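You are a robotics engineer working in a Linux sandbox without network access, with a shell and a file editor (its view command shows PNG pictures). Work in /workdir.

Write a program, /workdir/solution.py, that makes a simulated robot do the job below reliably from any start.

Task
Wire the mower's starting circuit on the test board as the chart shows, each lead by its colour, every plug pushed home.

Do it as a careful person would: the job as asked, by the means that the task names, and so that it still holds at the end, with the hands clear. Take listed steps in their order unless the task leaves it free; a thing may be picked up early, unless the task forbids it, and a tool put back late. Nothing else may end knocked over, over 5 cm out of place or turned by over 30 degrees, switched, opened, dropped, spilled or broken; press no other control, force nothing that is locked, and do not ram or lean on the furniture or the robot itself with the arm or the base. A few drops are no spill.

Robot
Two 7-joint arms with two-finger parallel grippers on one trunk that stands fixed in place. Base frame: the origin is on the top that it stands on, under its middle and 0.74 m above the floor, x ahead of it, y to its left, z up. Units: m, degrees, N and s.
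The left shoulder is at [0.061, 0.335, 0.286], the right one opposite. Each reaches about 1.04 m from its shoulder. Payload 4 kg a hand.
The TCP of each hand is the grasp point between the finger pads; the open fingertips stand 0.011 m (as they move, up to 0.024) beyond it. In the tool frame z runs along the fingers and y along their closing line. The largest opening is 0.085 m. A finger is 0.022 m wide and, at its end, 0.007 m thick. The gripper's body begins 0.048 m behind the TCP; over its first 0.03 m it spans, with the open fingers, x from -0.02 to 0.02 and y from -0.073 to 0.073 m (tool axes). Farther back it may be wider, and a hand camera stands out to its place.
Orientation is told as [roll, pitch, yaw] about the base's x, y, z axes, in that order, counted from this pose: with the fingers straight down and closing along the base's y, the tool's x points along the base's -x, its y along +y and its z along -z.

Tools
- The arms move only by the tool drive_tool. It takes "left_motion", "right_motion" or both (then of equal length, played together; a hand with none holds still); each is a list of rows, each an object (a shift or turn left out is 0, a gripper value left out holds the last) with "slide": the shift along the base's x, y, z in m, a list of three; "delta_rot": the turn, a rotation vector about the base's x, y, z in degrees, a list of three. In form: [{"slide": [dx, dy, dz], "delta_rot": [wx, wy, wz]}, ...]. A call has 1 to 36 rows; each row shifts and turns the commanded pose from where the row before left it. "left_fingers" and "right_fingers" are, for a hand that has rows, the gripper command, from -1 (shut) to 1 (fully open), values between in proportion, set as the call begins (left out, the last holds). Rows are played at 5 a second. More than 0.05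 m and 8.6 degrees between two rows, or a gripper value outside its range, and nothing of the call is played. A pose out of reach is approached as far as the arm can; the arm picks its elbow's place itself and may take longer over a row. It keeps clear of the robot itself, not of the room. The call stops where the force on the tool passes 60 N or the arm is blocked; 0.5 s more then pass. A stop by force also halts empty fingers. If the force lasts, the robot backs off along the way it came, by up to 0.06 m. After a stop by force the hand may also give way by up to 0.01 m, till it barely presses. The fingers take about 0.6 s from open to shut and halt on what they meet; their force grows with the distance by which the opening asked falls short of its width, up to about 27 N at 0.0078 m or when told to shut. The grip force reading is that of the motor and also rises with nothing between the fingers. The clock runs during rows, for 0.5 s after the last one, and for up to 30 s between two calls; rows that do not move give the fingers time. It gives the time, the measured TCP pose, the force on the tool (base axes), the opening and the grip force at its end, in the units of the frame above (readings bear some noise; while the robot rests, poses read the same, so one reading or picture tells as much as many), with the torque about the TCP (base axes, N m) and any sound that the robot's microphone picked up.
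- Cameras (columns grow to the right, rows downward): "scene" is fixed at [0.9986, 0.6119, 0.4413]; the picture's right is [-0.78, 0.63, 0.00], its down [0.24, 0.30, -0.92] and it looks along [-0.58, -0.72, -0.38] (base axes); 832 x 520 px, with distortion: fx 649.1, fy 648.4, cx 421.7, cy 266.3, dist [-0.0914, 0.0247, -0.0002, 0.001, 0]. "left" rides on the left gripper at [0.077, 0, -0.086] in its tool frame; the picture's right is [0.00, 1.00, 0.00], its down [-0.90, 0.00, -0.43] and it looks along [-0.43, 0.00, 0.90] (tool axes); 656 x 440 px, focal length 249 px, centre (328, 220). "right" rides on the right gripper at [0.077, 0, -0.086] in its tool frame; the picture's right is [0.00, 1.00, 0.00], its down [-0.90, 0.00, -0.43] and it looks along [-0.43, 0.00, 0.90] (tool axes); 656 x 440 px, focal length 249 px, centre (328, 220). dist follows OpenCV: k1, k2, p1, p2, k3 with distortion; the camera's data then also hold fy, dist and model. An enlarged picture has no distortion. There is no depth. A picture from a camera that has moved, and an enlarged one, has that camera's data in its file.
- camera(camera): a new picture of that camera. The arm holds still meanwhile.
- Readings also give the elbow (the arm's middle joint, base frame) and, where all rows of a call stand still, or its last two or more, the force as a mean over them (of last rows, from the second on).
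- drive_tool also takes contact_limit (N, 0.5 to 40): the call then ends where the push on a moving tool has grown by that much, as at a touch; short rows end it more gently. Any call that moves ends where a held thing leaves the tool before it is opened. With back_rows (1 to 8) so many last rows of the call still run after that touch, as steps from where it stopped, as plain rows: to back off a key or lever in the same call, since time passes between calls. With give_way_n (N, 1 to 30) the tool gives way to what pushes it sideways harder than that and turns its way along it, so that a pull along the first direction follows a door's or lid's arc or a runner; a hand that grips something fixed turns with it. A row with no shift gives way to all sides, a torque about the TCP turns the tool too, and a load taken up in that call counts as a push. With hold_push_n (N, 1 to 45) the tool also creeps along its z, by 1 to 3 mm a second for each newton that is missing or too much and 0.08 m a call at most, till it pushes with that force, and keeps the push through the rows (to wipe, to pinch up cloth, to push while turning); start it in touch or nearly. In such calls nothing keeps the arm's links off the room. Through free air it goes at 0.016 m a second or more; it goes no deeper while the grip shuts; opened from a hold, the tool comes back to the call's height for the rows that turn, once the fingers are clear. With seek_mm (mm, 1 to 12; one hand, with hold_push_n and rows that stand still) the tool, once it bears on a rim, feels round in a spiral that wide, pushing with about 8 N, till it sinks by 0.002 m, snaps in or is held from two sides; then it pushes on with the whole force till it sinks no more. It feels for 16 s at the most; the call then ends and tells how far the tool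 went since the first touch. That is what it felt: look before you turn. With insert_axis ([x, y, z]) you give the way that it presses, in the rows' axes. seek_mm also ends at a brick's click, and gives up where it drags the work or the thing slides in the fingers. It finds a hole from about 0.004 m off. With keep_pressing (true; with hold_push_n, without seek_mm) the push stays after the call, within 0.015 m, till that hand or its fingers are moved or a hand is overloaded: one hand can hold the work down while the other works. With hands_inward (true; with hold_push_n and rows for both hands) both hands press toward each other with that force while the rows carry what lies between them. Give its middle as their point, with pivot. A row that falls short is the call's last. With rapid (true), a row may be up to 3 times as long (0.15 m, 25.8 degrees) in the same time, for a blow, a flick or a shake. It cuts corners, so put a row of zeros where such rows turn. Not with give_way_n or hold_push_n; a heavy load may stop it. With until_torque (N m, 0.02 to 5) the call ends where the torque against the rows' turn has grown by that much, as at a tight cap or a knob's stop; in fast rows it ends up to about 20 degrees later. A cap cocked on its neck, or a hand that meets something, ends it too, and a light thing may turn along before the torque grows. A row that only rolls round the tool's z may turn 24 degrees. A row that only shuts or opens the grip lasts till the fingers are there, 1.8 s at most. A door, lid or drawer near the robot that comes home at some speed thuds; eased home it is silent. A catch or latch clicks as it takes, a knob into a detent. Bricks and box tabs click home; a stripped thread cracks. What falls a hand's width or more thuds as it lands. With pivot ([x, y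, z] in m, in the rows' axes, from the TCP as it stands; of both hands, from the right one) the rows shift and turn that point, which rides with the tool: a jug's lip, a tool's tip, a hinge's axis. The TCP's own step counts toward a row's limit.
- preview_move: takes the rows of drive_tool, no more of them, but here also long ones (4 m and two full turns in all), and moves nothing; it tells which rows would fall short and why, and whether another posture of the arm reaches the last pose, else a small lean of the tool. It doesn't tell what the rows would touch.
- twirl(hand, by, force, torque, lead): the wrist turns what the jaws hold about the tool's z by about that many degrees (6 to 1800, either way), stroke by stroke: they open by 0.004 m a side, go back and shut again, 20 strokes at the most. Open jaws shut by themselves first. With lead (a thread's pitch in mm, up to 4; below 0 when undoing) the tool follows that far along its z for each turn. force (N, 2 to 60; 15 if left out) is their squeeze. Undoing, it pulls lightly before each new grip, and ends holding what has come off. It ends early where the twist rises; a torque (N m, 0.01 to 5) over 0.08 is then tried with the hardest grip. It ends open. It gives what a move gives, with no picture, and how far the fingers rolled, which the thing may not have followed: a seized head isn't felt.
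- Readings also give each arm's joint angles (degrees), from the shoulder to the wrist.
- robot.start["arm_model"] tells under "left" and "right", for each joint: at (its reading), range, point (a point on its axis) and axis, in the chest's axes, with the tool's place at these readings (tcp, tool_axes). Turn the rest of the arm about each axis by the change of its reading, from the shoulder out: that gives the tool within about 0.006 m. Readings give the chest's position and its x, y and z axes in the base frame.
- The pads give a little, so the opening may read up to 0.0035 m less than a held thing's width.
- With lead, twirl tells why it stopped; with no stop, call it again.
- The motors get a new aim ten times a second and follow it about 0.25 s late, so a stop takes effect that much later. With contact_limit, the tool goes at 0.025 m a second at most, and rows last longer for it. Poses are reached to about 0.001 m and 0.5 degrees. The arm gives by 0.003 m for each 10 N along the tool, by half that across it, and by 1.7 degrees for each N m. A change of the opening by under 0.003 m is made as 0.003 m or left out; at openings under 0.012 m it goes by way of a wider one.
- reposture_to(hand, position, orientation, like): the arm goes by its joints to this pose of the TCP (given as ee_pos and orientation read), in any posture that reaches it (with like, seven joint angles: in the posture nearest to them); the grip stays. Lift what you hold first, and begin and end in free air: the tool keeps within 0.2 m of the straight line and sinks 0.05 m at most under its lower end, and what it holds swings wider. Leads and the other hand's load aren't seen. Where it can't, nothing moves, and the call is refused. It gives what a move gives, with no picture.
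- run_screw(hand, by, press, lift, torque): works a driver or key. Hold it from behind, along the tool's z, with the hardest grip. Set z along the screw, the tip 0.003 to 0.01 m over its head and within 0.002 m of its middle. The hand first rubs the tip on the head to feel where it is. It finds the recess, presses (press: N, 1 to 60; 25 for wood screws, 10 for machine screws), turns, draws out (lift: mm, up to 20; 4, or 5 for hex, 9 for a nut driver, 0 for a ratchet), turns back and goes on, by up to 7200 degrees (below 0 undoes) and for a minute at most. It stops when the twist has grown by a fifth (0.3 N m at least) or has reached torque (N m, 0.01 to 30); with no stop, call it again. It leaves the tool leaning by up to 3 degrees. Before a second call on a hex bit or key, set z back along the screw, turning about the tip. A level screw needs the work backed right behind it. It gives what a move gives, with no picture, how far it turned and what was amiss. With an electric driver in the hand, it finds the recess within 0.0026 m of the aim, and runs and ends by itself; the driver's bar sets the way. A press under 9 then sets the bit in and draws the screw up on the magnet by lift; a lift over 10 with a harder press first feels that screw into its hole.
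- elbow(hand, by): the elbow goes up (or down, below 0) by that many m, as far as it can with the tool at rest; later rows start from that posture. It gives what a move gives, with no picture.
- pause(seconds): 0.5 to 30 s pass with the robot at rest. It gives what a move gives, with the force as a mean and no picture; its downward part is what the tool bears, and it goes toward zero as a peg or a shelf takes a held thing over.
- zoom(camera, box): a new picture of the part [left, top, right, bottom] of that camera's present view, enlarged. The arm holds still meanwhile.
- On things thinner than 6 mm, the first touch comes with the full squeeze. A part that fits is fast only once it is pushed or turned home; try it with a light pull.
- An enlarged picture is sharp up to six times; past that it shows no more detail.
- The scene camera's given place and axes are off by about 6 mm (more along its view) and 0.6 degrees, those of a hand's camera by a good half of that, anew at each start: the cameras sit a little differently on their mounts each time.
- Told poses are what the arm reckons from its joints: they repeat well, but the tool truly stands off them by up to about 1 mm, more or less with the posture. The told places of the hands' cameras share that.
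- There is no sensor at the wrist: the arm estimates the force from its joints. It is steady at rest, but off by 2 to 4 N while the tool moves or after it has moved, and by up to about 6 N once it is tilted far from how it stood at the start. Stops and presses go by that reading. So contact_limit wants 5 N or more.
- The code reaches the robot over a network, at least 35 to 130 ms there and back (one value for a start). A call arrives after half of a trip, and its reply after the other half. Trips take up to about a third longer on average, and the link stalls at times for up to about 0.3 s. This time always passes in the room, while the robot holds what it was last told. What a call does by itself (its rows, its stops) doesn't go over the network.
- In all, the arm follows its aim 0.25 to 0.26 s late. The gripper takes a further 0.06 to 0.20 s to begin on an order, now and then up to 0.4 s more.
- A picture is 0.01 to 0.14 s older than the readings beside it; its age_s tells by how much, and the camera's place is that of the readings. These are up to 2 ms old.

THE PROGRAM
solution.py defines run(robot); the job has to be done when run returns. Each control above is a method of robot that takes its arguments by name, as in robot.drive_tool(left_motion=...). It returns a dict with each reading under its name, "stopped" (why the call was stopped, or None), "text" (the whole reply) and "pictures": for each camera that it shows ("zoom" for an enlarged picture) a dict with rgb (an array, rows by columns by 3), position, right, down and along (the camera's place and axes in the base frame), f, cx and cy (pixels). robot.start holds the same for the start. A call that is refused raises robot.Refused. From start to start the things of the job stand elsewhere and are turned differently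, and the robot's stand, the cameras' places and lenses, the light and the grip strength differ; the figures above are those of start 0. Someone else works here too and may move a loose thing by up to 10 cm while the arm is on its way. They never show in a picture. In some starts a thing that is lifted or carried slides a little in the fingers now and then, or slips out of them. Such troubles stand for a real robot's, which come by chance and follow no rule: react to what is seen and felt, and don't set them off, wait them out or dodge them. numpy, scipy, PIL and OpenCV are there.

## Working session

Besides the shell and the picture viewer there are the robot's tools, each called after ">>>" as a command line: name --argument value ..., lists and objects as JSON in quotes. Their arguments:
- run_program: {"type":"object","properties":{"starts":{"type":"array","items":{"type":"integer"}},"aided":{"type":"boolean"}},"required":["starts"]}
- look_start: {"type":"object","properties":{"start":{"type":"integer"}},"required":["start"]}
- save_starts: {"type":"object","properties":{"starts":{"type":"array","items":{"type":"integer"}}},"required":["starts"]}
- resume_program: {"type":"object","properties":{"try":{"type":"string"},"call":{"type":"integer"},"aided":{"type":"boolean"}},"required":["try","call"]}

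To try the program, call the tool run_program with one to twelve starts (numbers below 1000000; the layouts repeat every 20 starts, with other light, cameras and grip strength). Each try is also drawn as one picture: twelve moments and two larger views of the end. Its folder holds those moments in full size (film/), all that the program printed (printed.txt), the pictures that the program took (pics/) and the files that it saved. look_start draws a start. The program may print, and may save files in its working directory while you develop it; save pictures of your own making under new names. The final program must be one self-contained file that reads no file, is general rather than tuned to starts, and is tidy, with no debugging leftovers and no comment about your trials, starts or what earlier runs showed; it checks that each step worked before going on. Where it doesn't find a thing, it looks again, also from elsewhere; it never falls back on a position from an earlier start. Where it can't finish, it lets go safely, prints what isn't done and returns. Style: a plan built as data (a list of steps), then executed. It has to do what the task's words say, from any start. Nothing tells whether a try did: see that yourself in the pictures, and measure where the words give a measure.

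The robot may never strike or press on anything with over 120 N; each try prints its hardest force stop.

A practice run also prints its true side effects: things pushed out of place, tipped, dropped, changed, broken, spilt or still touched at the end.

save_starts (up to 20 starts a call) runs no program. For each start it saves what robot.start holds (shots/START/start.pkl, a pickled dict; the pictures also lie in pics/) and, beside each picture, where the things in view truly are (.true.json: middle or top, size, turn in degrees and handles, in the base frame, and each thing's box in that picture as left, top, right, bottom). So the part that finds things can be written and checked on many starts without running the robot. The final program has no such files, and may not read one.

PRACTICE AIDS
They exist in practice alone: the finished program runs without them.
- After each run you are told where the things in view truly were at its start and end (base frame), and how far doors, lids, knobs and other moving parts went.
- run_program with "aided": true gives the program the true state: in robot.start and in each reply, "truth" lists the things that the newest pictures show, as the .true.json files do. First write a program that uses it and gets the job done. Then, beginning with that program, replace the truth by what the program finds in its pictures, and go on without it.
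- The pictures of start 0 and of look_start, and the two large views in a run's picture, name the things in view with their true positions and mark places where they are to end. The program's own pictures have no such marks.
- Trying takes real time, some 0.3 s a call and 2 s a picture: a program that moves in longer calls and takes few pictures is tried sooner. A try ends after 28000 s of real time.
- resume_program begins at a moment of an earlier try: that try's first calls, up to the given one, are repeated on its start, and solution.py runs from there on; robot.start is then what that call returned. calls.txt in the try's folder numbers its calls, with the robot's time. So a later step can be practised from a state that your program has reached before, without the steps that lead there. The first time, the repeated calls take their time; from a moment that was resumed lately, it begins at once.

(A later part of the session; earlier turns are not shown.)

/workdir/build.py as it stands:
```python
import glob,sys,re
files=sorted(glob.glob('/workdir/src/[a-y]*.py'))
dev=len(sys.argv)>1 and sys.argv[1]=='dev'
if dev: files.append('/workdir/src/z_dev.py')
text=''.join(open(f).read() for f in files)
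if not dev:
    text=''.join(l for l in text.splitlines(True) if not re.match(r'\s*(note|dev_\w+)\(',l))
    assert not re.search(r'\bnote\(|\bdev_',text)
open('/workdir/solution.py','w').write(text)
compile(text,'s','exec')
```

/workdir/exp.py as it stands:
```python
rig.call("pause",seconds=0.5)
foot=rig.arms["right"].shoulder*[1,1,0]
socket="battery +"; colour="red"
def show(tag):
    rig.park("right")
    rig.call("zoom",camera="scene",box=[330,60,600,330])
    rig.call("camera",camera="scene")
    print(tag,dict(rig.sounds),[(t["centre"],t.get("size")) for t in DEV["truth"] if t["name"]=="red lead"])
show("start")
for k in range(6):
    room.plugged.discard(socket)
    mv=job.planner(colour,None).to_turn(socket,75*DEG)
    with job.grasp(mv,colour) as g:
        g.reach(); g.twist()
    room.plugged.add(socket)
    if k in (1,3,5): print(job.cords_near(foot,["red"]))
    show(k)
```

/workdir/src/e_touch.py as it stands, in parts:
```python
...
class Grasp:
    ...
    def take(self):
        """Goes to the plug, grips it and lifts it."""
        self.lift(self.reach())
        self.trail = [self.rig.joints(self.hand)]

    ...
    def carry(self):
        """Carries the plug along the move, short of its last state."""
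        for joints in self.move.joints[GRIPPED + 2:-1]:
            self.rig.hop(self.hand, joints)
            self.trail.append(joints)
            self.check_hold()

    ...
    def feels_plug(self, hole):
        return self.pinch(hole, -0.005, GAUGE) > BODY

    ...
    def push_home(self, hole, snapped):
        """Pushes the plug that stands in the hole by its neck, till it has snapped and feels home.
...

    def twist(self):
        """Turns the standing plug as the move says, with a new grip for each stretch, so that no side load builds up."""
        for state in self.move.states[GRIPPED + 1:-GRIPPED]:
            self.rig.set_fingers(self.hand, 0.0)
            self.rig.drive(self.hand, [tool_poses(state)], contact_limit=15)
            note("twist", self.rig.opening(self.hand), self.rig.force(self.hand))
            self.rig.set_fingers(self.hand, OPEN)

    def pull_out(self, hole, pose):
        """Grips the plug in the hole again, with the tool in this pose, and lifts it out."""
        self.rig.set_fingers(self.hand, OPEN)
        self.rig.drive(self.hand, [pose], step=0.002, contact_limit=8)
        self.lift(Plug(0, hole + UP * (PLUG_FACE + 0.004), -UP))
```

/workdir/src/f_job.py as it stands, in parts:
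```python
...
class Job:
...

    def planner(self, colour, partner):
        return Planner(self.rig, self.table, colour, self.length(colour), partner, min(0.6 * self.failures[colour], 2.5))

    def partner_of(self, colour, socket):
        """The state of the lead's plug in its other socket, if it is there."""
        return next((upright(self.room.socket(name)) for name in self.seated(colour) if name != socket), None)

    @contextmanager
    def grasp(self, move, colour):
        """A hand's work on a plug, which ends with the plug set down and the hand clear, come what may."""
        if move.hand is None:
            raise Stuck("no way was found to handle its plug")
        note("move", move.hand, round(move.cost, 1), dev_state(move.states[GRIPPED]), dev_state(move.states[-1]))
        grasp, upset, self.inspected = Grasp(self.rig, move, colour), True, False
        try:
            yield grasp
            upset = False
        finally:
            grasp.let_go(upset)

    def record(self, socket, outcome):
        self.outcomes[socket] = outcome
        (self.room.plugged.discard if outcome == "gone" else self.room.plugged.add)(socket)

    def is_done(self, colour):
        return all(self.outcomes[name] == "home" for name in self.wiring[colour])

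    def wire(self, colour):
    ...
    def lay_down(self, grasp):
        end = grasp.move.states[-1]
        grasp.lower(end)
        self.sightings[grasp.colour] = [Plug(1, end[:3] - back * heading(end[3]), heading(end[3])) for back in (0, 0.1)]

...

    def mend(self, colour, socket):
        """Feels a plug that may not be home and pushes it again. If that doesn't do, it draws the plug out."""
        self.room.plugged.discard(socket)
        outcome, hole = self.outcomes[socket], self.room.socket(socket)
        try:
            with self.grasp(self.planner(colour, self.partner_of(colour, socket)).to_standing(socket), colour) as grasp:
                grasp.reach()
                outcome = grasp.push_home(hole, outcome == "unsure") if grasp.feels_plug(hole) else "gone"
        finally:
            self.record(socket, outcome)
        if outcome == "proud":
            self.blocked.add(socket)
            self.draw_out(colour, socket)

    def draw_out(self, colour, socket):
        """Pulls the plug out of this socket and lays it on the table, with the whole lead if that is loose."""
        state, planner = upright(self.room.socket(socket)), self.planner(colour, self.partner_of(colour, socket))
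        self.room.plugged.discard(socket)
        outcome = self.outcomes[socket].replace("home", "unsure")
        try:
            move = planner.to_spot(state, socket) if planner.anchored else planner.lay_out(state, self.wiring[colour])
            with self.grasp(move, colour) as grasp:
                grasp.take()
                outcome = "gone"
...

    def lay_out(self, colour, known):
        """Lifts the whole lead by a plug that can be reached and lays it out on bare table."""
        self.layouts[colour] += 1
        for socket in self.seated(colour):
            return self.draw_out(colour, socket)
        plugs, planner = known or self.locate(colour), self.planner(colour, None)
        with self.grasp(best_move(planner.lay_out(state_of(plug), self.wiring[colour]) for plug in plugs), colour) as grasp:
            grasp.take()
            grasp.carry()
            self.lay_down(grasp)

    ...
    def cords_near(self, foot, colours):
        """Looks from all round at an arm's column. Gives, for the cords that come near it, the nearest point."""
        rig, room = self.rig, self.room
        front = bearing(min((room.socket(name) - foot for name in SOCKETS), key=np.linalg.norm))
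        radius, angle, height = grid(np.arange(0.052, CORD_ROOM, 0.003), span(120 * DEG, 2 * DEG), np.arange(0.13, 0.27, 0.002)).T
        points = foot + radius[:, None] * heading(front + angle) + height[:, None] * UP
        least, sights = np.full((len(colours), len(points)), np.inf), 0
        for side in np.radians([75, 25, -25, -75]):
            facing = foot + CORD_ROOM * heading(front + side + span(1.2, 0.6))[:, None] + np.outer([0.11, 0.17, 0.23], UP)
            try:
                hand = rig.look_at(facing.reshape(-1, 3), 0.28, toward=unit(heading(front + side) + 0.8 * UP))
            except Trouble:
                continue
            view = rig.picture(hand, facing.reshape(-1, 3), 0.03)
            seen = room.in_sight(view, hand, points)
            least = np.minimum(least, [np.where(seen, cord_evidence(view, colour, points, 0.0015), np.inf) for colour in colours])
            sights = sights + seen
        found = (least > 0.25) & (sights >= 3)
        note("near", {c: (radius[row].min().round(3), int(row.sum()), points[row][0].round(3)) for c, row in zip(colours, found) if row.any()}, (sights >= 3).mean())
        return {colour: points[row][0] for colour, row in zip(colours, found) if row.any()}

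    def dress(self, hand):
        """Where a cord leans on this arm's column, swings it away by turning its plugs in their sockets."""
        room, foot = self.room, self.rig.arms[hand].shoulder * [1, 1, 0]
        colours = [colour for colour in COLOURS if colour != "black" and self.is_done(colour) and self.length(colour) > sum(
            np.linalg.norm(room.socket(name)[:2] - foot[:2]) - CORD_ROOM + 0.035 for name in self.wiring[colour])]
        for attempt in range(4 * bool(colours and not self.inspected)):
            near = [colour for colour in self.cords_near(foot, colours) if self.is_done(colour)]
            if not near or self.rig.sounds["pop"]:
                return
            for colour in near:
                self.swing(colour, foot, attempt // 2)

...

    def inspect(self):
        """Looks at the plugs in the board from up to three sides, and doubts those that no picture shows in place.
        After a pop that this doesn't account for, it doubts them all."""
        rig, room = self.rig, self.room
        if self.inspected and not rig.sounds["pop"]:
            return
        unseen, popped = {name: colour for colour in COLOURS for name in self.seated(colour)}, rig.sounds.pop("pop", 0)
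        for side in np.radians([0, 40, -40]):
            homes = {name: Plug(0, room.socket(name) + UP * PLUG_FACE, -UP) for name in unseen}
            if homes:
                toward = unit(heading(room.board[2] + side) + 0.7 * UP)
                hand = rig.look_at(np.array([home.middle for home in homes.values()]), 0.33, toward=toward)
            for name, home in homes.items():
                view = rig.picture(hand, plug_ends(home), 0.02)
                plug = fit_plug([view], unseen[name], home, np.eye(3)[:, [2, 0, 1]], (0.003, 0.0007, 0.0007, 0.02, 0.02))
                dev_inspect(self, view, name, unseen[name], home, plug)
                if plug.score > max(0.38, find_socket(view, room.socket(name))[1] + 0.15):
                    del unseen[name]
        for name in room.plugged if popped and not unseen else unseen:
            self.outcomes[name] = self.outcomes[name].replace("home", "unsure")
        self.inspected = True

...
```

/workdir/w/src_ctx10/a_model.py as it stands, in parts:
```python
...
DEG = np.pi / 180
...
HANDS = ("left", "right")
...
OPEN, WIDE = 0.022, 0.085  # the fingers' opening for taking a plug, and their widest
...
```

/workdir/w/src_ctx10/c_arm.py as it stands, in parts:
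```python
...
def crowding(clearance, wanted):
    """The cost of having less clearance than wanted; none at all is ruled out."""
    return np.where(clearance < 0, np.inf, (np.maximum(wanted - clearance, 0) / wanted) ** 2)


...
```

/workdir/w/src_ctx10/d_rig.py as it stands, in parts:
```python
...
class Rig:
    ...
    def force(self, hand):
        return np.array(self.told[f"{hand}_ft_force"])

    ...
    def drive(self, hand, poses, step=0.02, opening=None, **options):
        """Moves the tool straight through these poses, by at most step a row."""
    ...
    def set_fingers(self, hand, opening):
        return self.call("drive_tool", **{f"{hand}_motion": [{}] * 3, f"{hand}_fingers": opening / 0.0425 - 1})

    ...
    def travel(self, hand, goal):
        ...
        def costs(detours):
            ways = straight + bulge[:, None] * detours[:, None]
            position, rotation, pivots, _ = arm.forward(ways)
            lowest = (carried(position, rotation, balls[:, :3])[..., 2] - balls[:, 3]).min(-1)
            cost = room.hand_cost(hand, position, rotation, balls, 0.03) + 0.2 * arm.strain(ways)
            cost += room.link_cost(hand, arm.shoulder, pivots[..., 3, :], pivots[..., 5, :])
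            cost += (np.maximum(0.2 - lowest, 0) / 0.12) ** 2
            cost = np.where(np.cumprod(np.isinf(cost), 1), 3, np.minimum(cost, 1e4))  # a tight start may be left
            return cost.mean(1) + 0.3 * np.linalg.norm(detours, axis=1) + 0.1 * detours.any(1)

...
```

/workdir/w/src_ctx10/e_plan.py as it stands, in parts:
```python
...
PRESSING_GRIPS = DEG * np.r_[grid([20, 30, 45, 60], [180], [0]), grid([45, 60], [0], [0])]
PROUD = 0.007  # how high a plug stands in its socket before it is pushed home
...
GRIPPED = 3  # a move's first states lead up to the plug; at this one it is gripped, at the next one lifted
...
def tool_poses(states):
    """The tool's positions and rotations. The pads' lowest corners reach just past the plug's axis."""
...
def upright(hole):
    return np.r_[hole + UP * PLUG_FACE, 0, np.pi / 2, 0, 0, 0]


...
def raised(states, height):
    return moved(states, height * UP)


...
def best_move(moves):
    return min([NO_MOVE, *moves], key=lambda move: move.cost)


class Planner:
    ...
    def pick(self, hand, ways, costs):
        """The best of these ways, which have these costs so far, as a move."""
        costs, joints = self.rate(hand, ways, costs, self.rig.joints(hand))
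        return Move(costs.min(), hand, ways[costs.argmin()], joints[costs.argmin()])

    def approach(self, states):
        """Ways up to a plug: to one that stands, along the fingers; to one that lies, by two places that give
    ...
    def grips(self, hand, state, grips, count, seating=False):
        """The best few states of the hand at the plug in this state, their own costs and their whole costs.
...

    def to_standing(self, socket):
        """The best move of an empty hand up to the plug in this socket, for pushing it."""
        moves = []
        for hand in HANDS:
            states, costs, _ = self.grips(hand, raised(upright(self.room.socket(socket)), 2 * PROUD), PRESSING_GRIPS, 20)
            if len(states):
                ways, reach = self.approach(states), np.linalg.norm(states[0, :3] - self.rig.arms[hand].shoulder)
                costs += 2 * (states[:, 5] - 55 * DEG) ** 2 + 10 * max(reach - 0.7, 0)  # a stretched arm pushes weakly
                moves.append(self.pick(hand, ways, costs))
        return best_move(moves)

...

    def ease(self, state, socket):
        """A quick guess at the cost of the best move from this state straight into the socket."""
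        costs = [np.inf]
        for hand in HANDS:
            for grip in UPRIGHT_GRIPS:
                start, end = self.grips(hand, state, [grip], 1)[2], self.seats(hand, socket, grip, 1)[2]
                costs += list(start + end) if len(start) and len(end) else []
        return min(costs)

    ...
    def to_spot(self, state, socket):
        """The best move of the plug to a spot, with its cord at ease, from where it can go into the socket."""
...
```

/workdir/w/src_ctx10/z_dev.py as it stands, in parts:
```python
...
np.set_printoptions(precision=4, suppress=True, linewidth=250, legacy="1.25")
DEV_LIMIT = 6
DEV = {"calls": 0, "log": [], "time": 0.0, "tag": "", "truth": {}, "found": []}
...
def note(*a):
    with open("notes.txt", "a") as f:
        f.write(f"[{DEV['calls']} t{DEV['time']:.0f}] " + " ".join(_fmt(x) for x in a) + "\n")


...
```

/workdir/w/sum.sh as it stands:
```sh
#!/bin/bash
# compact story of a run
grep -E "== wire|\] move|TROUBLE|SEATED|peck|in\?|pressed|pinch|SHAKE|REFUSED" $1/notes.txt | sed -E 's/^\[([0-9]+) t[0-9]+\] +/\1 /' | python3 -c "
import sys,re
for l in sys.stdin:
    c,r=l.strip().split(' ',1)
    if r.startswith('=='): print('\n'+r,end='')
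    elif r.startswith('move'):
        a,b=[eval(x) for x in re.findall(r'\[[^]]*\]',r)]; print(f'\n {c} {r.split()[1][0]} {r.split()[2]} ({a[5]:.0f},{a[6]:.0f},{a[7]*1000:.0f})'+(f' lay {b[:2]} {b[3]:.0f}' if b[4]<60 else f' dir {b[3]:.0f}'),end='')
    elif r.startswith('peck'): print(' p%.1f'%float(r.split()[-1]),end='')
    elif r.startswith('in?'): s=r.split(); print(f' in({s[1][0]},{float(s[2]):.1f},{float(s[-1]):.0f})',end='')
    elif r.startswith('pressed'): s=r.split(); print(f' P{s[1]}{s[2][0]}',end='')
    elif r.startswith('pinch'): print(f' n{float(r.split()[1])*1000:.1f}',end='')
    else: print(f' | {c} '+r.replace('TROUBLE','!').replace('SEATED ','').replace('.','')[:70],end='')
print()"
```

View /workdir/w/a.png

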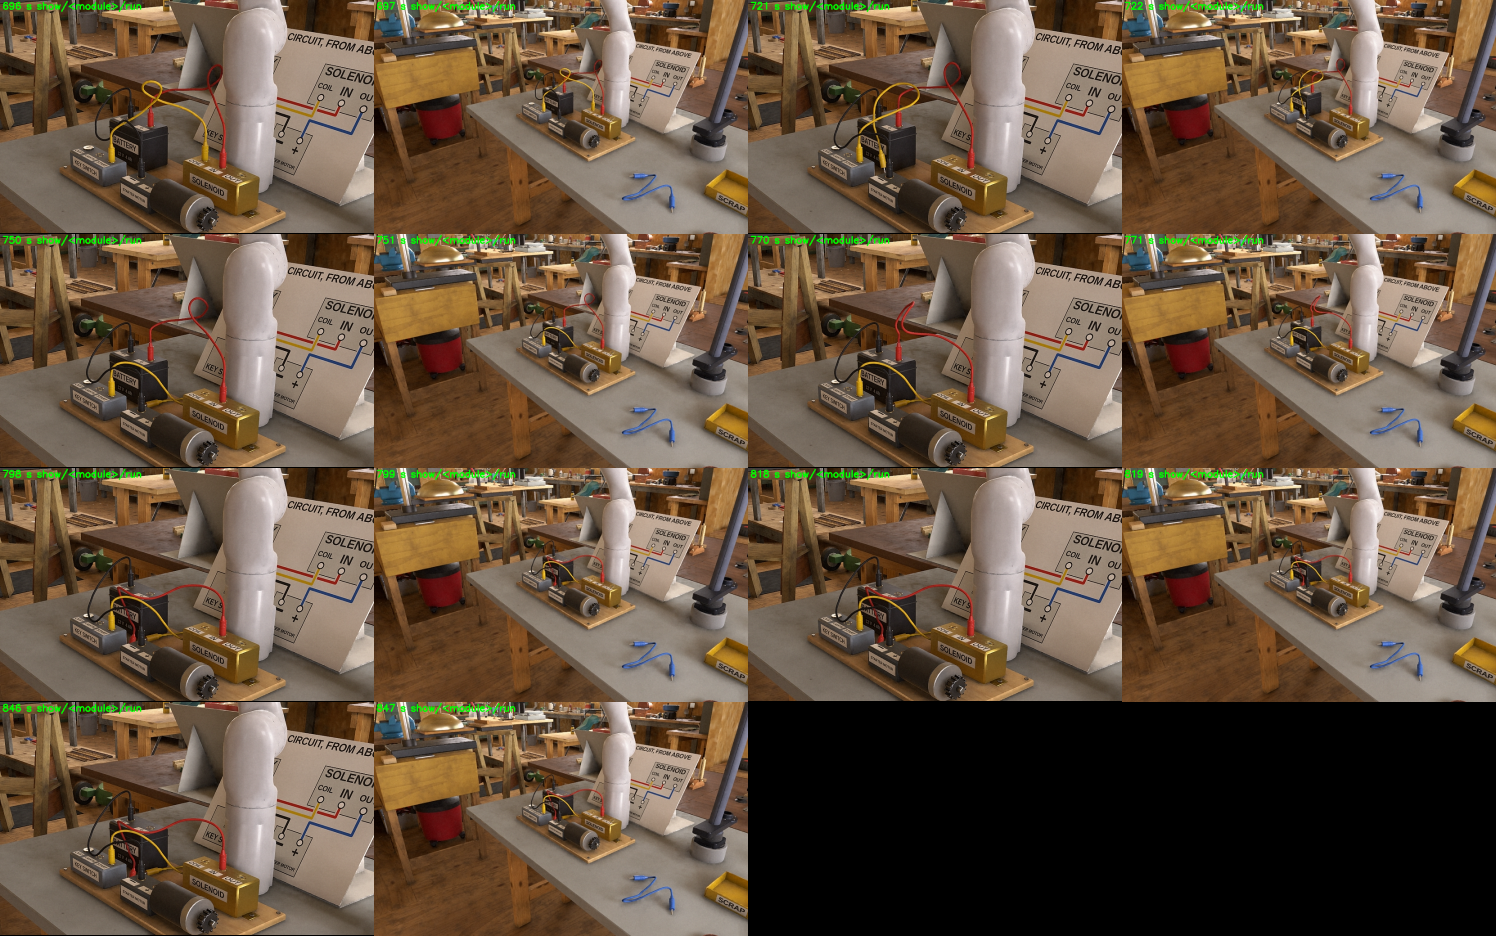

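```bash
cd /workdir; for d in runs/01[79]_* runs/02[3-9]_* runs/03[0-3]_*; do n=$(grep -c "pop" $d/moves.txt); s=$(grep -c SHAKE $d/notes.txt); [ $n -gt 0 -o $s -gt 0 ] && { echo "$d: $(grep -E 'SHAKE' $d/notes.txt | tr '\n' ' ')"; grep -E "pop" $d/moves.txt | sed -E 's/q\[[^]]*\]//; s/\{?"(left|right) joints allow[^]]*\]//' | cut -c1-125; }; done; ls -d runs/01[79]_* runs/02[3-9]_* runs/03[0-3]_* | wc -l
```

```text
runs/017_start201: 
1343 t2397.6 drive right [0.3664, -0.2894, 0.1673] [0.2, 53.2, -74.8] F[1.7, -2.0, -3.3] op 0.012 27.8    , 'heard': 'pop'}
runs/017_start204: 
192 t382.7 drive right [0.3679, -0.0653, 0.1382] [0.1, 66.9, -60.3] F[-3.2, 0.5, -0.2] op 0.0119 22.7    , 'heard': 'pop'}
348 t672.0 drive left [0.4646, -0.1665, 0.1203] [-0.4, 59.9, 90.0] F[0.1, 0.6, 1.7] op 0.0119 23.3    , 'heard': 'pop'}
733 t1402.9 drive left [0.4474, -0.0577, 0.1228] [-0.1, 52.7, -150.0] F[3.1, 0.4, 1.3] op 0.0116 22.5    , 'heard': 'pop'}
runs/017_start205: 
945 t1683.1 drive right [0.1788, -0.6597, 0.1675] [-0.1, -48.8, -150.0] F[-1.5, -0.8, -3.9] op 0.012 29.9    , 'heard': 'pop'
1108 t1968.2 drive right [0.1591, -0.6671, 0.1584] [-0.4, -29.8, 164.7] F[2.1, 3.7, -5.5] op 0.0029 26.1   stopped in row 1 (
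runs/017_start206: 
676 t1151.5 drive right [0.1788, -0.5906, 0.1668] [-0.1, 53.2, 29.8] F[-1.5, 0.9, -3.6] op 0.0119 33.6    , 'heard': 'pop'}
832 t1437.9 drive right [0.1714, -0.3852, 0.1415] [-0.3, -48.9, -135.2] F[-0.9, 0.6, -4.8] op 0.0119 33.1    , 'heard': 'pop'
1528 t2666.0 drive left [0.1718, -0.3396, 0.1349] [0.0, 75.0, 45.1] F[2.0, -0.5, 0.4] op 0.0119 32.6    , 'heard': 'pop'}
runs/017_start207: 
580 t1103.7 drive left [0.1758, -0.3425, 0.1372] [-0.5, 66.7, 29.3] F[-1.9, 1.7, -2.0] op 0.012 28.5    , 'heard': 'pop'}
runs/017_start208: 
135 t287.8 drive right [0.1463, -0.4628, 0.1428] [0.0, -41.9, 60.1] F[-0.4, 1.0, 0.1] op 0.0121 41.9    , 'heard': 'pop'}
296 t554.7 drive right [0.2766, -0.5709, 0.1102] [0.1, -48.7, -119.8] F[1.3, 1.1, -0.4] op 0.0 33.5   stopped in row 6 (right
439 t832.1 drive right [0.1809, -0.6069, 0.166] [-0.7, 53.1, -15.3] F[1.2, 0.2, 0.1] op 0.0121 42.1    , 'heard': 'pop'}
500 t934.4 drive right [0.153, -0.4098, 0.1286] [1.1, -52.5, 74.2] F[-2.9, -4.0, 3.4] op 0.0024 37.0   stopped in row 15 (rig
688 t1339.7 drive right [0.1795, -0.5957, 0.1688] [0.2, -41.9, -164.9] F[1.4, 0.8, 0.7] op 0.0117 41.9    , 'heard': 'pop', '
778 t1511.7 drive right [0.1805, -0.6064, 0.165] [0.3, 59.9, -14.7] F[0.6, 0.8, 0.8] op 0.0121 42.1    , 'heard': 'pop', 'sto
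1006 t1971.4 drive left [0.171, -0.3397, 0.138] [0.1, 67.1, 45.0] F[-0.5, -1.8, 0.6] op 0.0121 41.5    , 'heard': 'pop', 'sto
runs/017_start209: 
418 t774.5 drive right [0.1503, -0.465, 0.1438] [-0.2, -41.7, 75.3] F[-0.9, -2.5, -3.5] op 0.0115 44.5    , 'heard': 'pop'}
517 t972.3 drive right [0.2809, -0.5726, 0.1197] [-0.3, 59.9, 44.8] F[2.3, 0.6, -2.4] op 0.012 44.9    , 'heard': 'pop'}
682 t1252.3 drive right [0.1659, -0.3958, 0.1309] [0.2, -44.5, -149.7] F[8.2, 5.0, -0.8] op 0.0024 45.1   stopped in row 2 (r
728 t1335.7 drive right [0.1794, -0.5906, 0.1684] [0.4, -48.6, -150.1] F[0.1, 1.1, -3.0] op 0.012 44.9    , 'heard': 'pop', '
816 t1496.0 drive right [0.1606, -0.6099, 0.1578] [0.3, -49.0, 74.8] F[2.6, -2.4, 1.9] op 0.0024 45.2    , 'heard': 'pop', 's
1049 t1956.5 drive left [0.1511, -0.3547, 0.1332] [0.6, -45.6, -150.6] F[-9.0, -8.6, 4.6] op 0.0019 45.2    , 'heard': 'pop',
1337 t2472.8 drive left [0.1606, -0.3336, 0.1392] [-0.3, 60.0, 74.8] F[0.3, -4.9, 0.6] op 0.012 44.6    , 'heard': 'pop', 'st
1499 t2786.8 drive right [0.276, -0.4764, 0.1236] [0.0, -41.9, -120.1] F[1.0, -0.2, -2.6] op 0.0115 44.6    , 'heard': 'pop',
runs/017_start210: 
1044 t1740.5 drive right [0.1819, -0.6628, 0.1651] [0.0, 59.8, 15.0] F[1.9, -2.0, 0.5] op 0.012 24.5    , 'heard': 'pop'}
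runs/017_start212: 
367 t659.3 drive left [0.3664, -0.0809, 0.1666] [-0.1, 53.2, 74.7] F[-0.5, 0.0, -2.7] op 0.012 36.5    , 'heard': 'pop'}
738 t1258.4 drive left [0.4515, 0.0383, 0.1204] [0.5, 52.7, -134.9] F[0.3, -2.7, -0.9] op 0.0116 40.9    , 'heard': 'pop'}
860 t1489.8 drive left [0.3608, 0.1654, 0.1415] [-0.1, -49.0, -104.9] F[0.7, -0.9, -0.6] op 0.012 41.0    , 'heard': 'pop'}
runs/017_start214: 
710 t1178.6 drive right [0.181, -0.5956, 0.1643] [0.2, 67.0, 15.3] F[0.1, 1.3, -0.5] op 0.012 22.3    , 'heard': 'pop'}
runs/017_start215: 
291 t572.5 drive left [0.1717, -0.3314, 0.1388] [0.0, 59.9, 45.2] F[-4.7, -1.4, -1.6] op 0.012 37.0    , 'heard': 'pop'}
598 t1118.0 drive right [0.1504, -0.5188, 0.1683] [0.2, -48.5, 60.3] F[-1.5, 1.6, -0.1] op 0.0117 36.7    , 'heard': 'pop'}
792 t1476.7 drive right [0.151, -0.5187, 0.1677] [-0.1, -48.9, 60.0] F[-1.5, 0.6, -1.5] op 0.012 36.9    , 'heard': 'pop'}
runs/019_start304: 
503 t845.2 drive left [0.4473, -0.0531, 0.1227] [0.0, -41.9, 15.0] F[0.5, -0.4, 0.6] op 0.0119 41.1    , 'heard': 'pop'}
runs/019_start305: 
430 t758.0 drive left [0.1713, -0.3386, 0.1345] [0.5, 75.0, 45.4] F[-1.0, 0.0, -1.9] op 0.0116 42.6    , 'heard': 'pop'}
runs/023_start402: 
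362 t626.0 drive right [0.2504, -0.5106, 0.2079] [0.3, 53.5, -104.7] F[1.3, -3.3, -1.6] op 0.022 0.0    , 'heard': 'pop'}
runs/023_start407: 
466 t841.3 drive right [0.1835, -0.6695, 0.1632] [0.5, 67.1, 0.5] F[-2.9, -1.3, 3.6] op 0.0119 33.3    , 'heard': 'pop'}
runs/023_start408: 
217 t456.6 drive right [0.1459, -0.4647, 0.1408] [-0.4, 53.1, -120.2] F[2.0, 0.9, -4.3] op 0.0119 33.8    , 'heard': 'pop', '
runs/023_start409: 
691 t1142.4 drive right [0.2855, -0.4936, 0.1233] [-0.1, -42.1, -180.0] F[1.5, 0.7, 0.2] op 0.0116 36.9    , 'heard': 'pop'}
runs/023_start412: 
347 t620.6 drive left [0.4601, 0.0322, 0.1203] [0.3, 53.1, -104.8] F[-0.2, -0.5, -0.1] op 0.0116 41.9    , 'heard': 'pop'}
runs/025_start414: [272 t507] SHAKE True None [741 t1266] SHAKE True None [890 t1569] SHAKE True None 
878 t1541.5 drive left [0.1662, -0.3352, 0.1377] [-0.8, 66.9, 59.6] F[-0.7, -0.5, 1.1] op 0.0116 34.1    , 'heard': 'pop', 's
1176 t2029.9 drive right [0.2845, -0.4513, 0.1193] [-0.2, -48.5, 165.8] F[-0.2, 0.7, -1.0] op 0.0116 34.7    , 'heard': 'pop'
runs/025_start415: [702 t1231] SHAKE True None 
469 t811.4 drive left [0.1708, -0.2397, 0.1391] [-0.1, 60.0, 45.0] F[3.7, 0.0, -0.2] op 0.012 40.1    , 'heard': 'pop', 'stop
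runs/025_start416: [436 t738] SHAKE True None 
runs/025_start419: [729 t1238] SHAKE True None 
262 t485.4 drive right [0.1751, -0.401, 0.1425] [0.1, -41.8, 164.6] F[-1.5, 1.4, -1.1] op 0.0121 42.7    , 'heard': 'pop', 's
runs/028_start414: [461 t825] SHAKE True None [729 t1273] SHAKE True None 
397 t718.2 drive right [0.1816, -0.5959, 0.1694] [-0.4, 60.1, 14.7] F[0.8, 0.2, -0.6] op 0.0119 34.9    , 'heard': 'pop'}
447 t800.5 drive right [0.1819, -0.5952, 0.1684] [0.1, 61.0, 15.3] F[0.0, -0.9, -0.7] op 0.0119 35.3    , 'heard': 'pop'}
runs/031_start418: [641 t1031] SHAKE False None 
640 t1025.1 drive right [0.1708, -0.5071, 0.1516] [-0.1, 60.5, -30.2] F[0.5, 2.3, -1.8] op 0.0216 0.1    , 'heard': 'pop'}
runs/033_start435: 
371 t677.7 drive left [0.1663, -0.2352, 0.1345] [-0.4, 74.7, 59.9] F[0.6, -1.4, -1.4] op 0.0116 22.8    , 'heard': 'pop'}
453 t851.4 drive left [0.1668, -0.2364, 0.1349] [-0.3, 74.8, 59.7] F[1.5, -1.7, -1.9] op 0.012 22.4    , 'heard': 'pop'}
522 t980.1 drive left [0.1431, -0.2424, 0.1479] [-0.2, -40.3, -44.8] F[-1.3, -1.3, 0.7] op 0.012 23.2    , 'heard': 'pop'}
586 t1112.1 drive left [0.1668, -0.2369, 0.1417] [-0.3, 53.2, 59.9] F[0.3, -1.7, -1.7] op 0.012 22.9    , 'heard': 'pop'}
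42grep: runs/026_start416/notes.txt: No such file or directory
bash: [: too many arguments
```

```bash
cd /workdir; rm -f exp.py; python3 - <<'EOF'
p='src/e_plan.py'; s=open(p).read()
a=s.index('    def to_standing(self, socket):'); b=s.index('    def ease(self')
s=s[:a]+'''    def to_standing(self, socket, height=2 * PROUD, turn=0.0):
        """The best move of an empty hand up to the plug in this socket, that high on it, and round it by turn."""
        moves = []
        for hand in HANDS:
            states, costs, _ = self.grips(hand, raised(upright(self.room.socket(socket)), height), PRESSING_GRIPS, 30)
            if len(states):
                ways = np.concatenate([self.approach(states), states[:, None] + turn * np.eye(8)[3]], 1)
                reach = np.linalg.norm(states[0, :3] - self.rig.arms[hand].shoulder)
                costs += 2 * (states[:, 5] - 55 * DEG) ** 2 + 10 * max(reach - 0.7, 0)  # a stretched arm pushes weakly
                moves.append(self.pick(hand, ways, costs))
        return best_move(moves)

'''+s[b:]
open(p,'w').write(s)

p='src/e_touch.py'; s=open(p).read()
a=s.index('    def twist(self):'); b=s.index('    def pull_out(self')
s=s[:a]+'''    def twist(self, strokes):
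        """Turns the standing plug stroke by stroke, each as far as the move says."""
        for opening, state in strokes * [(0.0, self.move.states[-1]), (OPEN, self.move.states[GRIPPED])]:
            self.rig.set_fingers(self.hand, opening)
            self.rig.drive(self.hand, [tool_poses(state)], contact_limit=12)
            note("twist", self.rig.opening(self.hand), self.rig.force(self.hand))

'''+s[b:]
open(p,'w').write(s)

p='src/f_job.py'; s=open(p).read()
a=s.index('        for attempt in range(4 * bool(colours'); b=s.index('    def inspect(self):')
s=s[:a]+'''        for attempt in range(3 * bool(colours and not self.inspected)):
            near = self.cords_near(foot, colours)
            if not near or self.rig.sounds["pop"]:
                return
            for colour in near:
                self.swing(colour, foot, attempt == 1)

    def swing(self, colour, foot, by_nearer):
        """Twists the lead by one of its plugs so that its cord swings away from this place."""
        room = self.room
        nearer, farther = sorted(self.wiring[colour], key=lambda name: np.linalg.norm(room.socket(name) - foot))
        side = np.cross(room.socket(farther) - room.socket(nearer), foot - room.socket(nearer))[2]
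        for socket in (nearer, farther) if by_nearer else (farther, nearer):
            with self.handling(socket):
                move = self.planner(colour, self.partner_of(colour, socket)).to_standing(socket, 0.003, -25 * DEG * np.sign(side))
                note("swing", socket, move.cost)
                if move.cost < 5:
                    with self.grasp(move, colour) as grasp:
                        grasp.reach()
                        return grasp.twist(6)

'''+s[b:]
s=s.replace('''    def record(self, socket, outcome):
        self.outcomes[socket] = outcome
        (self.room.plugged.discard if outcome == "gone" else self.room.plugged.add)(socket)
''','''    @contextmanager
    def handling(self, socket):
        """While a hand works on the plug in this socket, that plug doesn't count as being in its way."""
        self.room.plugged.discard(socket)
        try:
            yield
        finally:
            self.record(socket, self.outcomes[socket])

    def record(self, socket, outcome):
        self.outcomes[socket] = outcome
        (self.room.plugged.discard if outcome == "gone" else self.room.plugged.add)(socket)
''')
a=s.index('    def mend(self'); b=s.index('    def lay_out(self, colour, known)')
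s=s[:a]+'''    def mend(self, colour, socket):
        """Feels a plug that may not be home and pushes it again. If that doesn't do, it draws the plug out."""
        planner, hole = self.planner(colour, self.partner_of(colour, socket)), self.room.socket(socket)
        with self.handling(socket), self.grasp(planner.to_standing(socket), colour) as grasp:
            grasp.reach()
            self.outcomes[socket] = grasp.push_home(hole, self.outcomes[socket] == "unsure") if grasp.feels_plug(hole) else "gone"
        if self.outcomes[socket] == "proud":
            self.blocked.add(socket)
            self.draw_out(colour, socket)

    def draw_out(self, colour, socket):
        """Pulls the plug out of this socket and lays it on the table, with the whole lead if that is loose."""
        state, planner = upright(self.room.socket(socket)), self.planner(colour, self.partner_of(colour, socket))
        with self.handling(socket):
            move = planner.to_spot(state, socket) if planner.anchored else planner.lay_out(state, self.wiring[colour])
            with self.grasp(move, colour) as grasp:
                self.doubt(socket)
                grasp.take()
                self.outcomes[socket] = "gone"
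                grasp.carry()
                self.lay_down(grasp)

'''+s[b:]
s=s.replace('''    def is_done(self, colour):''','''    def doubt(self, socket):
        self.outcomes[socket] = self.outcomes[socket].replace("home", "unsure")

    def is_done(self, colour):''')
s=s.replace('''            self.outcomes[name] = self.outcomes[name].replace("home", "unsure")
        self.inspected = True''','''            self.doubt(name)
        self.inspected = True''')
s=s.replace('''        """Looks from all round at an arm's column. Gives, for the cords that come near it, the nearest point."""''','''        """Looks from all round at an arm's column, and tells which of these cords come near its turning part."""''')
s=s.replace('''        return {colour: points[row][0] for colour, row in zip(colours, found) if row.any()}''','''        return [colour for colour, row in zip(colours, found) if row.any()]''')
open(p,'w').write(s)

p='src/d_rig.py'; s=open(p).read()
s=s.replace('''            cost += (np.maximum(0.2 - lowest, 0) / 0.12) ** 2
''','''            cost += (np.maximum(0.2 - lowest, 0) / 0.12) ** 2 + crowding(room.over_cords(position, lowest), 0.12)
''') if False else s
open(p,'w').write(s)
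EOF
grep -n "lowest" src/d_rig.py; python3 build.py dev
```

```text
123:            lowest = (carried(position, rotation, balls[:, :3])[..., 2] - balls[:, 3]).min(-1)
126:            cost += (np.maximum(0.2 - lowest, 0) / 0.12) ** 2
```

```bash
cd /workdir; sed -i 's/cost += (np.maximum(0.2 - lowest, 0) \/ 0.12) \*\* 2/cost += (np.maximum(0.26 - lowest, 0) \/ 0.12) ** 2  # the cords arch that high/' src/d_rig.py; sed -i 's/^DEV_LIMIT = 6/DEV_LIMIT = 14/' src/z_dev.py; python3 build.py dev; cat resume.txt; ls runs/033_start438/state_* runs/025_start416/state_* | tr '\n' ' '; head -3 runs/030_start416/notes.txt
```

```text
/workdir/runs/033_start435/state_691.pkl
runs/025_start416/state_0.pkl runs/025_start416/state_135.pkl runs/025_start416/state_2.pkl runs/025_start416/state_203.pkl runs/025_start416/state_23.pkl runs/025_start416/state_268.pkl runs/025_start416/state_346.pkl runs/025_start416/state_39.pkl runs/025_start416/state_404.pkl runs/025_start416/state_418.pkl runs/025_start416/state_441.pkl runs/025_start416/state_451.pkl runs/025_start416/state_503.pkl runs/025_start416/state_53.pkl runs/025_start416/state_560.pkl runs/025_start416/state_616.pkl runs/025_start416/state_627.pkl runs/025_start416/state_630.pkl runs/025_start416/state_79.pkl runs/025_start416/state_9.pkl runs/033_start438/state_0.pkl runs/033_start438/state_143.pkl runs/033_start438/state_189.pkl runs/033_start438/state_2.pkl runs/033_start438/state_241.pkl runs/033_start438/state_285.pkl runs/033_start438/state_331.pkl runs/033_start438/state_389.pkl runs/033_start438/state_39.pkl runs/033_start438/state_439.pkl runs/033_start438/state_481.pkl runs/033_start438/state_523.pkl runs/033_start438/state_53.pkl runs/033_start438/state_533.pkl runs/033_start438/state_535.pkl runs/033_start438/state_68.pkl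 runs/033_start438/state_8.pkl runs/033_start438/state_97.pkl [640 t1057] near {'red': (0.058, 124, array([ 0.072, -0.387,  0.154]))} 0.4571
[640 t1057] swing [(0.8, 'battery +'), (inf, 'solenoid IN')]
[640 t1057] move right 0.8 [0.161, -0.501, 0.116, 45.0, 90.0, 30.0, 180.0, 0.0] [0.206, -0.527, 0.206, -30.0, 90.0, 30.0, 180.0, 0.0]
```

>>> resume_program --try "033_start435" --call 691 --aided true

```text
start 435: the program ran to its end; ended at 2549 s after 550 calls; force stops 0; side effects: none; picture: runs/037_start435/film.png
truly, at the start (base frame, m): red lead middle [0.105, -0.66, 0.003]; red plug middle [0.228, -0.682, 0.006], turned 91.0 degrees; red plug middle [0.227, -0.634, 0.006], turned 91.0 degrees; blue lead middle [0.242, -0.158, 0.003]; blue plug middle [0.35, -0.14, 0.006], turned 128.0 degrees; blue plug middle [0.321, -0.103, 0.006], turned 128.0 degrees; black lead middle [0.259, -0.737, 0.003]; black plug middle [0.377, -0.695, 0.006], turned 120.0 degrees; black plug middle [0.352, -0.654, 0.006], turned 120.0 degrees; yellow lead middle [0.179, -0.007, 0.003]; yellow plug middle [0.3, -0.004, 0.006], turned 103.0 degrees; yellow plug middle [0.289, 0.043, 0.006], turned 103.0 degrees; rusty rewind spring middle [0.332, 0.19, 0.006], turned 90.0 degrees
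truly, at the end (base frame, m): red lead middle [0.181, -0.408, 0.18]; red plug middle [0.156, -0.3, 0.083], turned 42.0 degrees; red plug middle [0.161, -0.501, 0.109], turned -87.0 degrees; blue lead middle [0.219, -0.356, 0.022]; blue plug middle [0.199, -0.334, 0.019], turned -31.0 degrees; blue plug middle [0.206, -0.28, 0.018], turned -137.0 degrees; black lead middle [0.227, -0.525, 0.117]; black plug middle [0.266, -0.393, 0.063], turned 31.0 degrees; black plug middle [0.161, -0.569, 0.109], turned 123.0 degrees; yellow lead middle [0.216, -0.416, 0.157]; yellow plug middle [0.156, -0.346, 0.083], turned 74.0 degrees; yellow plug middle [0.266, -0.488, 0.063], turned -161.0 degrees; wiring chart middle [-0.111, -0.363, 0.133], turned 86.0 degrees
TROUBLE in wire the blue lead it took too many attempts
aborted in wire the blue lead
plugged 6 doubted {} failures [0, 0, 21, 0]
```

```bash
cd /workdir; w/sum.sh runs/037_start435; grep -vE "load|settle|prior|held|mean|twist|inspect" runs/037_start435/notes.txt | cut -c1-190 | head -130
```

```text
 701 r 0.3 (60,0,0) dir 370
 757 r 2.4 (30,180,0) dir -15 | 764 ! its plug isn't where it was seen
 777 l 2.5 (37,180,0) dir 15 | 784 ! its plug lies askew
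 784 l 2.1 (48,0,0) dir 0 p5.6 P10- in(T,8.9,1) P22s n8.8 | 828 solenoid OUT [0 1 0] | 840 ! no way was found to handle its plug | 845 ! no way was found to handle its plug
 845 l 2.7 (30,180,4) lay [0.292, -0.099] 0
 880 l 3.2 (37,180,0) dir -255 p5.2 P10- in(T,9.7,2) P22- n7.2 P32- n7.6 P42- p6.8 in(T,7.1,1) P22s n9.2 | 977 solenoid OUT [0 1 0] | 986 ! no way was found to handle its plug | 991 ! no way was found to handle its plug
 991 l 1.2 (15,180,0) lay [0.332, 0.061] 45
 1022 r 3.1 (15,180,0) lay [0.152, -0.14] -132
 1058 r 3.2 (30,180,0) dir -15 p8.9 in(T,9.2,0) P22s n8.8 | 1100 SHAKE False stopped in row 4 (right hand): the force on the tool chang | 1103 solenoid OUT [-8 -3 67] | 1103 ! it took too many attempts
 1117 l 0.2 (45,180,0) dir 15 n9.2 | 1172 ! no loose plug of it was found | 1194 ! no way was found to handle its plug | 1200 ! no way was found to handle its plug | 1206 ! no way was found to handle its plug | 1211 ! no way was found to handle its plug | 1217 ! no way was found to handle its plug | 1224 ! no way was found to handle its plug | 1230 ! no way was found to handle its plug | 1235 ! no way was found to handle its plug | 1241 ! no way was found to handle its plug
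[691 t0] == keep the cords off the right arm
[701 t1302] near {'red': (0.052, 331, array([ 0.093, -0.37 ,  0.146]))} 0.5482
[701 t1302] swing battery + 0.2578
[701 t1302] move right 0.3 [0.161, -0.502, 0.116, 345.0, 90.0, 60.0, 0.0, 0.0] [0.161, -0.502, 0.116, 370.0, 90.0, 60.0, 0.0, 0.0]
[742 t1371] near {} 0.5531
[742 t1371] took 123 s real
[750 t1376] took 10 s real
[755 t1388]    found blue TRUE 0.73 0.8 0.68 [0.052, 0.351, 0.006] -36 2.3
[756 t1388]    found blue FALSE 0.64 0.64 0.3 [0.111, 0.407, 0.006] 14 68.2
[757 t1388]    found blue TRUE 0.56 0.56 0.49 [0.08, 0.469, 0.006] 28 4.7
[757 t1388]    option solenoid OUT True 4.2 2.4 right
[757 t1388] move right 2.4 [0.323, 0.007, 0.006, 14.0, -0.0, 30.0, 180.0, 0.0] [0.156, -0.255, 0.094, -15.0, 90.0, 30.0, 180.0, 0.0]
[764 t1406] close [] 0.33 [-8.8363 -5.6246  5.4605]
[764 t1406] TROUBLE its plug isn't where it was seen
[774 t1422]    found blue TRUE 0.81 0.82 0.66 [0.077, 0.465, 0.006] 33 3.8
[775 t1422]    found blue TRUE 0.81 0.88 0.67 [0.05, 0.35, 0.006] -36 0.2
[776 t1422]    found blue FALSE 0.56 0.57 0.25 [0.14, 0.394, 0.006] -23 97.1
[777 t1422]    found blue FALSE 0.53 0.49 0.32 [0.104, 0.406, 0.006] -21 67.8
[777 t1422]    option solenoid OUT True 5.2 2.5 left
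[777 t1422]    option solenoid OUT True 6.3 3.1 right
[777 t1422] move left 2.5 [0.289, 0.065, 0.006, 26.0, 2.0, 37.0, 180.0, 0.0] [0.156, -0.255, 0.094, 15.0, 90.0, 37.0, 180.0, 0.0]
[784 t1438] close [] 0.65 [3.0917 0.879  3.5409]
[784 t1438]    lying 0.65 err(along,y,w) [ 0.9  0.1 -0.4] tilt 72.2 true tilt 71 yaw -77.0 z 0.009
[784 t1438] TROUBLE its plug lies askew
[784 t1438]    option solenoid OUT True 4 2.1 left
[784 t1438] move left 2.1 [0.292, 0.066, 0.01, 38.0, 18.0, 48.0, 0.0, 0.0] [0.156, -0.255, 0.094, 0.0, 90.0, 48.0, 0.0, 0.0]
[791 t1455] close [0.78, 0.73] 0.68 [ 0.1187  0.0166 -0.9555]
[791 t1455]    lying 0.68 err(along,y,w) [1.3 0.2 1.3] tilt 71.9 true tilt 71 yaw -77.0 z 0.009
[793 t1460]    gap mm 1.04
[806 t1477] socket 0.66 [0.0057 0.6    0.0013] cord 0.05988
[809 t1490] swept [6 6 6 6 6 6 6 4 3 4 6 6 6]
[813 t1492] socket 0.7 [ 0.1974  0.4977 -0.3512] cord 0.06628
[815 t1498] peck [0. 0. 0.] depth 5.571
[817 t1501]    pressed 10 - [1.2 0.3 3.4]
[818 t1501]    in? True 8.894 0.8533
[820 t1506]    pressed 22 snap [ 0.2 -0.2  0.2]
[825 t1513]    pinch 0.0088 0.2
[828 t1520] SEATED solenoid OUT [0. 1. 0.]
[839 t1530]    found blue TRUE 0.77 0.76 0.73 [0.004, 0.217, 0.006] -3 1.3
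[840 t1530]    found blue FALSE 0.56 0.59 0.36 [-0.023, 0.213, 0.007] -170 34.3
[840 t1530]    option motor + True 0 inf None
[840 t1530]    option motor + False 0 inf None
[840 t1530] TROUBLE no way was found to handle its plug
[845 t1544]    found blue TRUE 0.72 0.73 0.68 [0.004, 0.216, 0.006] -4 0.7
[845 t1544]    option motor + True 0 inf None
[845 t1544]    option motor + False 0 inf None
[845 t1544] TROUBLE no way was found to handle its plug
[845 t1544] move left 2.7 [0.156, -0.255, 0.087, 60.0, 90.0, 30.0, 180.0, 0.0035] [0.292, -0.099, 0.006, 0.0, 0.0, 30.0, 180.0, 0.0035]
[877 t1624]    found blue TRUE 0.73 0.71 0.59 [0.044, 0.271, 0.006] -158 1.2
[878 t1624]    found blue TRUE 0.57 0.62 0.66 [-0.026, 0.262, 0.006] -99 1.1
[879 t1624]    found blue FALSE 0.53 0.56 0.37 [0.059, 0.215, 0.006] -127 60.2
[880 t1624]    found blue FALSE 0.52 0.5 0.33 [0.039, 0.253, 0.006] 128 13.7
[880 t1624]    option solenoid OUT True 6.1 3.6 left
[880 t1624]    option solenoid OUT True 6.4 3.2 left
[880 t1624]    option motor + True 8.5 4.1 right
[880 t1624] move left 3.2 [0.257, -0.129, 0.006, -165.0, -1.0, 37.0, 180.0, 0.0] [0.156, -0.255, 0.094, -255.0, 90.0, 37.0, 180.0, 0.0]
[889 t1649] close [0.7, 0.66] 0.67 [-1.8104 -0.3118 -1.5258]
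[889 t1649]    lying 0.67 err(along,y,w) [ 1.   0.5 -1.2] tilt 88.4 true tilt 90 yaw 111.0 z 0.006
[891 t1654]    gap mm 1.018
[906 t1674] socket 0.55 [-0.3034 -0.3217  0.0667] cord 0.1833
[909 t1688] swept [6 6 6 6 6 6 6 6 6 5 6 6 6]
[913 t1690] socket 0.37 [ 0.2399  0.1486 -0.0182] cord 0.1452
[917 t1697] peck [0. 0. 0.] depth 5.25
[919 t1700]    pressed 10 - [0.3 0.  1.7]
[920 t1700]    in? True 9.748 2.443
[924 t1711]    pressed 22 - [-0.2  0.5 -0.4]
[929 t1718]    pinch 0.0072 22.2
[935 t1732]    pressed 32 - [2.1 0.8 1.4]
[940 t1738]    pinch 0.0076 22.8
[946 t1754]    pressed 42 - [0.7 0.8 3.6]
[954 t1765] socket 0.41 [-0.1196  0.3275 -0.092 ] cord 0.1406
[957 t1780] swept [6 6 6 6 6 6 6 6 6 5 6 6 6]
[961 t1783] socket 0.41 [0. 0. 0.] cord 0.1657
[965 t1791] peck [0. 0. 0.] depth 6.766
[966 t1791]    in? True 7.097 1.479
[969 t1799]    pressed 22 snap [1.  2.2 3. ]
[974 t1806]    pinch 0.0092 0.4
[977 t1814] SEATED solenoid OUT [0. 1. 0.]
[986 t1834]    found blue FALSE 0.63 0.63 0.25 [-0.093, 0.151, 0.018] -12 59.5
[986 t1834]    option motor + True 0 inf None
[986 t1834]    option motor + False 0 inf None
[986 t1834] TROUBLE no way was found to handle its plug
[991 t1850]    found blue TRUE 0.58 0.64 0.46 [-0.125, 0.196, 0.006] -127 1.1
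[991 t1850]    option motor + True 0 inf None
[991 t1850]    option motor + False 0 inf None
[991 t1850] TROUBLE no way was found to handle its plug
[991 t1850] move left 1.2 [0.156, -0.255, 0.087, 45.0, 90.0, 15.0, 180.0, 0.0] [0.332, 0.061, 0.006, 45.0, 0.0, 15.0, 180.0, 0.0]
[1020 t1925]    found blue TRUE 0.83 0.85 0.65 [0.117, 0.457, 0.006] 82 2.2
[1021 t1925]    found blue TRUE 0.71 0.77 0.67 [-0.034, 0.455, 0.006] -108 1.6
[1022 t1925]    found blue FALSE 0.54 0.6 0.37 [0.047, 0.387, 0.006] 175 102.5
[1022 t1925]    option solenoid OUT True 6.6 4.9 right
[1022 t1925]    option solenoid OUT True 8.3 3 left
[1022 t1925]    option solenoid OUT False 6.6 3.1 right
[1022 t1925] move right 3.1 [0.178, 0.055, 0.006, -115.0, -2.0, 15.0, 180.0, 0.0] [0.152, -0.14, 0.006, -132.0, 0.0, 15.0, 180.0, 0.0]
[1034 t1961] close [0.61, 0.7] 0.69 [0.6236 2.8617 0.718 ]
[1034 t1961]    lying 0.69 err(along,y,w) [-1.6  0.3  0.4] tilt 88.1 true tilt 90 yaw -18.0 z 0.006
[1036 t1966]    gap mm 0.2211
[1056 t1997]    found blue TRUE 0.73 0.72 0.67 [-0.058, 0.26, 0.006] -96 1.4
[1057 t1997]    found blue TRUE 0.69 0.74 0.63 [0.058, 0.347, 0.006] 141 1.9
[1058 t1997]    found blue FALSE 0.54 0.55 0.34 [0.068, 0.254, 0.007] -145 97.6
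[1058 t1997]    option solenoid OUT True 5 3.2 right
[1058 t1997] move right 3.2 [0.155, -0.139, 0.006, -89.0, 2.0, 30.0, 180.0, 0.0] [0.156, -0.255, 0.094, -15.0, 90.0, 30.0, 180.0, 0.0]
[1064 t2012] close [0.69, 0.7] 0.68 [-0.4084 -0.8128 -1.3107]
[1064 t2012]    lying 0.68 err(along,y,w) [ 0.1  0.8 -1.3] tilt 89.2 true tilt 90 yaw -7.0 z 0.006
[1066 t2017]    gap mm -0.6002
[1079 t2037] socket 0.65 [ 0.3927  0.1799 -0.1158] cord 0.05443
[1082 t2051] swept [6 6 6 6 6 6 3 3 3 3 6 6 6]
[1086 t2053] socket 0.65 [ 0.4263  0.6777 -0.0945] cord 0.06084
[1090 t2060] peck [0. 0. 0.] depth 8.854
[1091 t2060]    in? True 9.19 0.2333
[1093 t2065]    pressed 22 snap [-0.8 -2.6  2.3]
[1098 t2072]    pinch 0.0088 0.1
[1100 t2075] SHAKE False stopped in row 4 (right hand): the force on the tool changed by as much as was asked; the commanded pose now lies on the row's line, as far along as the tool got
[1103 t2079] SEATED solenoid OUT [-8. -3. 67.]
[1103 t2079] TROUBLE it took too many attempts
[1103 t2079] took 1285 s real
[1117 t2095] took 34 s real
[1117 t2095] move left 0.2 [0.156, -0.255, 0.101, 15.0, 90.0, 45.0, 180.0, 0.0] [0.156, -0.255, 0.101, 15.0, 90.0, 45.0, 180.0, 0.0]
[1130 t2120]    pinch 0.0092 0.1
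[1153 t2161]    found blue FALSE 0.61 0.59 0.37 [0.024, 0.06, 0.018] -91 38.6
[1172 t2212] TROUBLE no loose plug of it was found
[1193 t2242]    found blue TRUE 0.65 0.79 0.66 [-0.005, 0.115, 0.018] 127 1.7
[1194 t2242]    found blue TRUE 0.63 0.67 0.78 [-0.013, 0.069, 0.018] -106 1
[1194 t2242]    option solenoid OUT True 17.3 inf None
[1194 t2242]    option motor + True 17.3 inf None
[1194 t2242]    option solenoid OUT True 17.8 inf None
[1194 t2242]    option motor + True 18.9 inf None
[1194 t2242]    option solenoid OUT False 17.3 inf None
[1194 t2242]    option motor + False 17.3 inf None
[1194 t2242]    option solenoid OUT False 17.8 inf None
```

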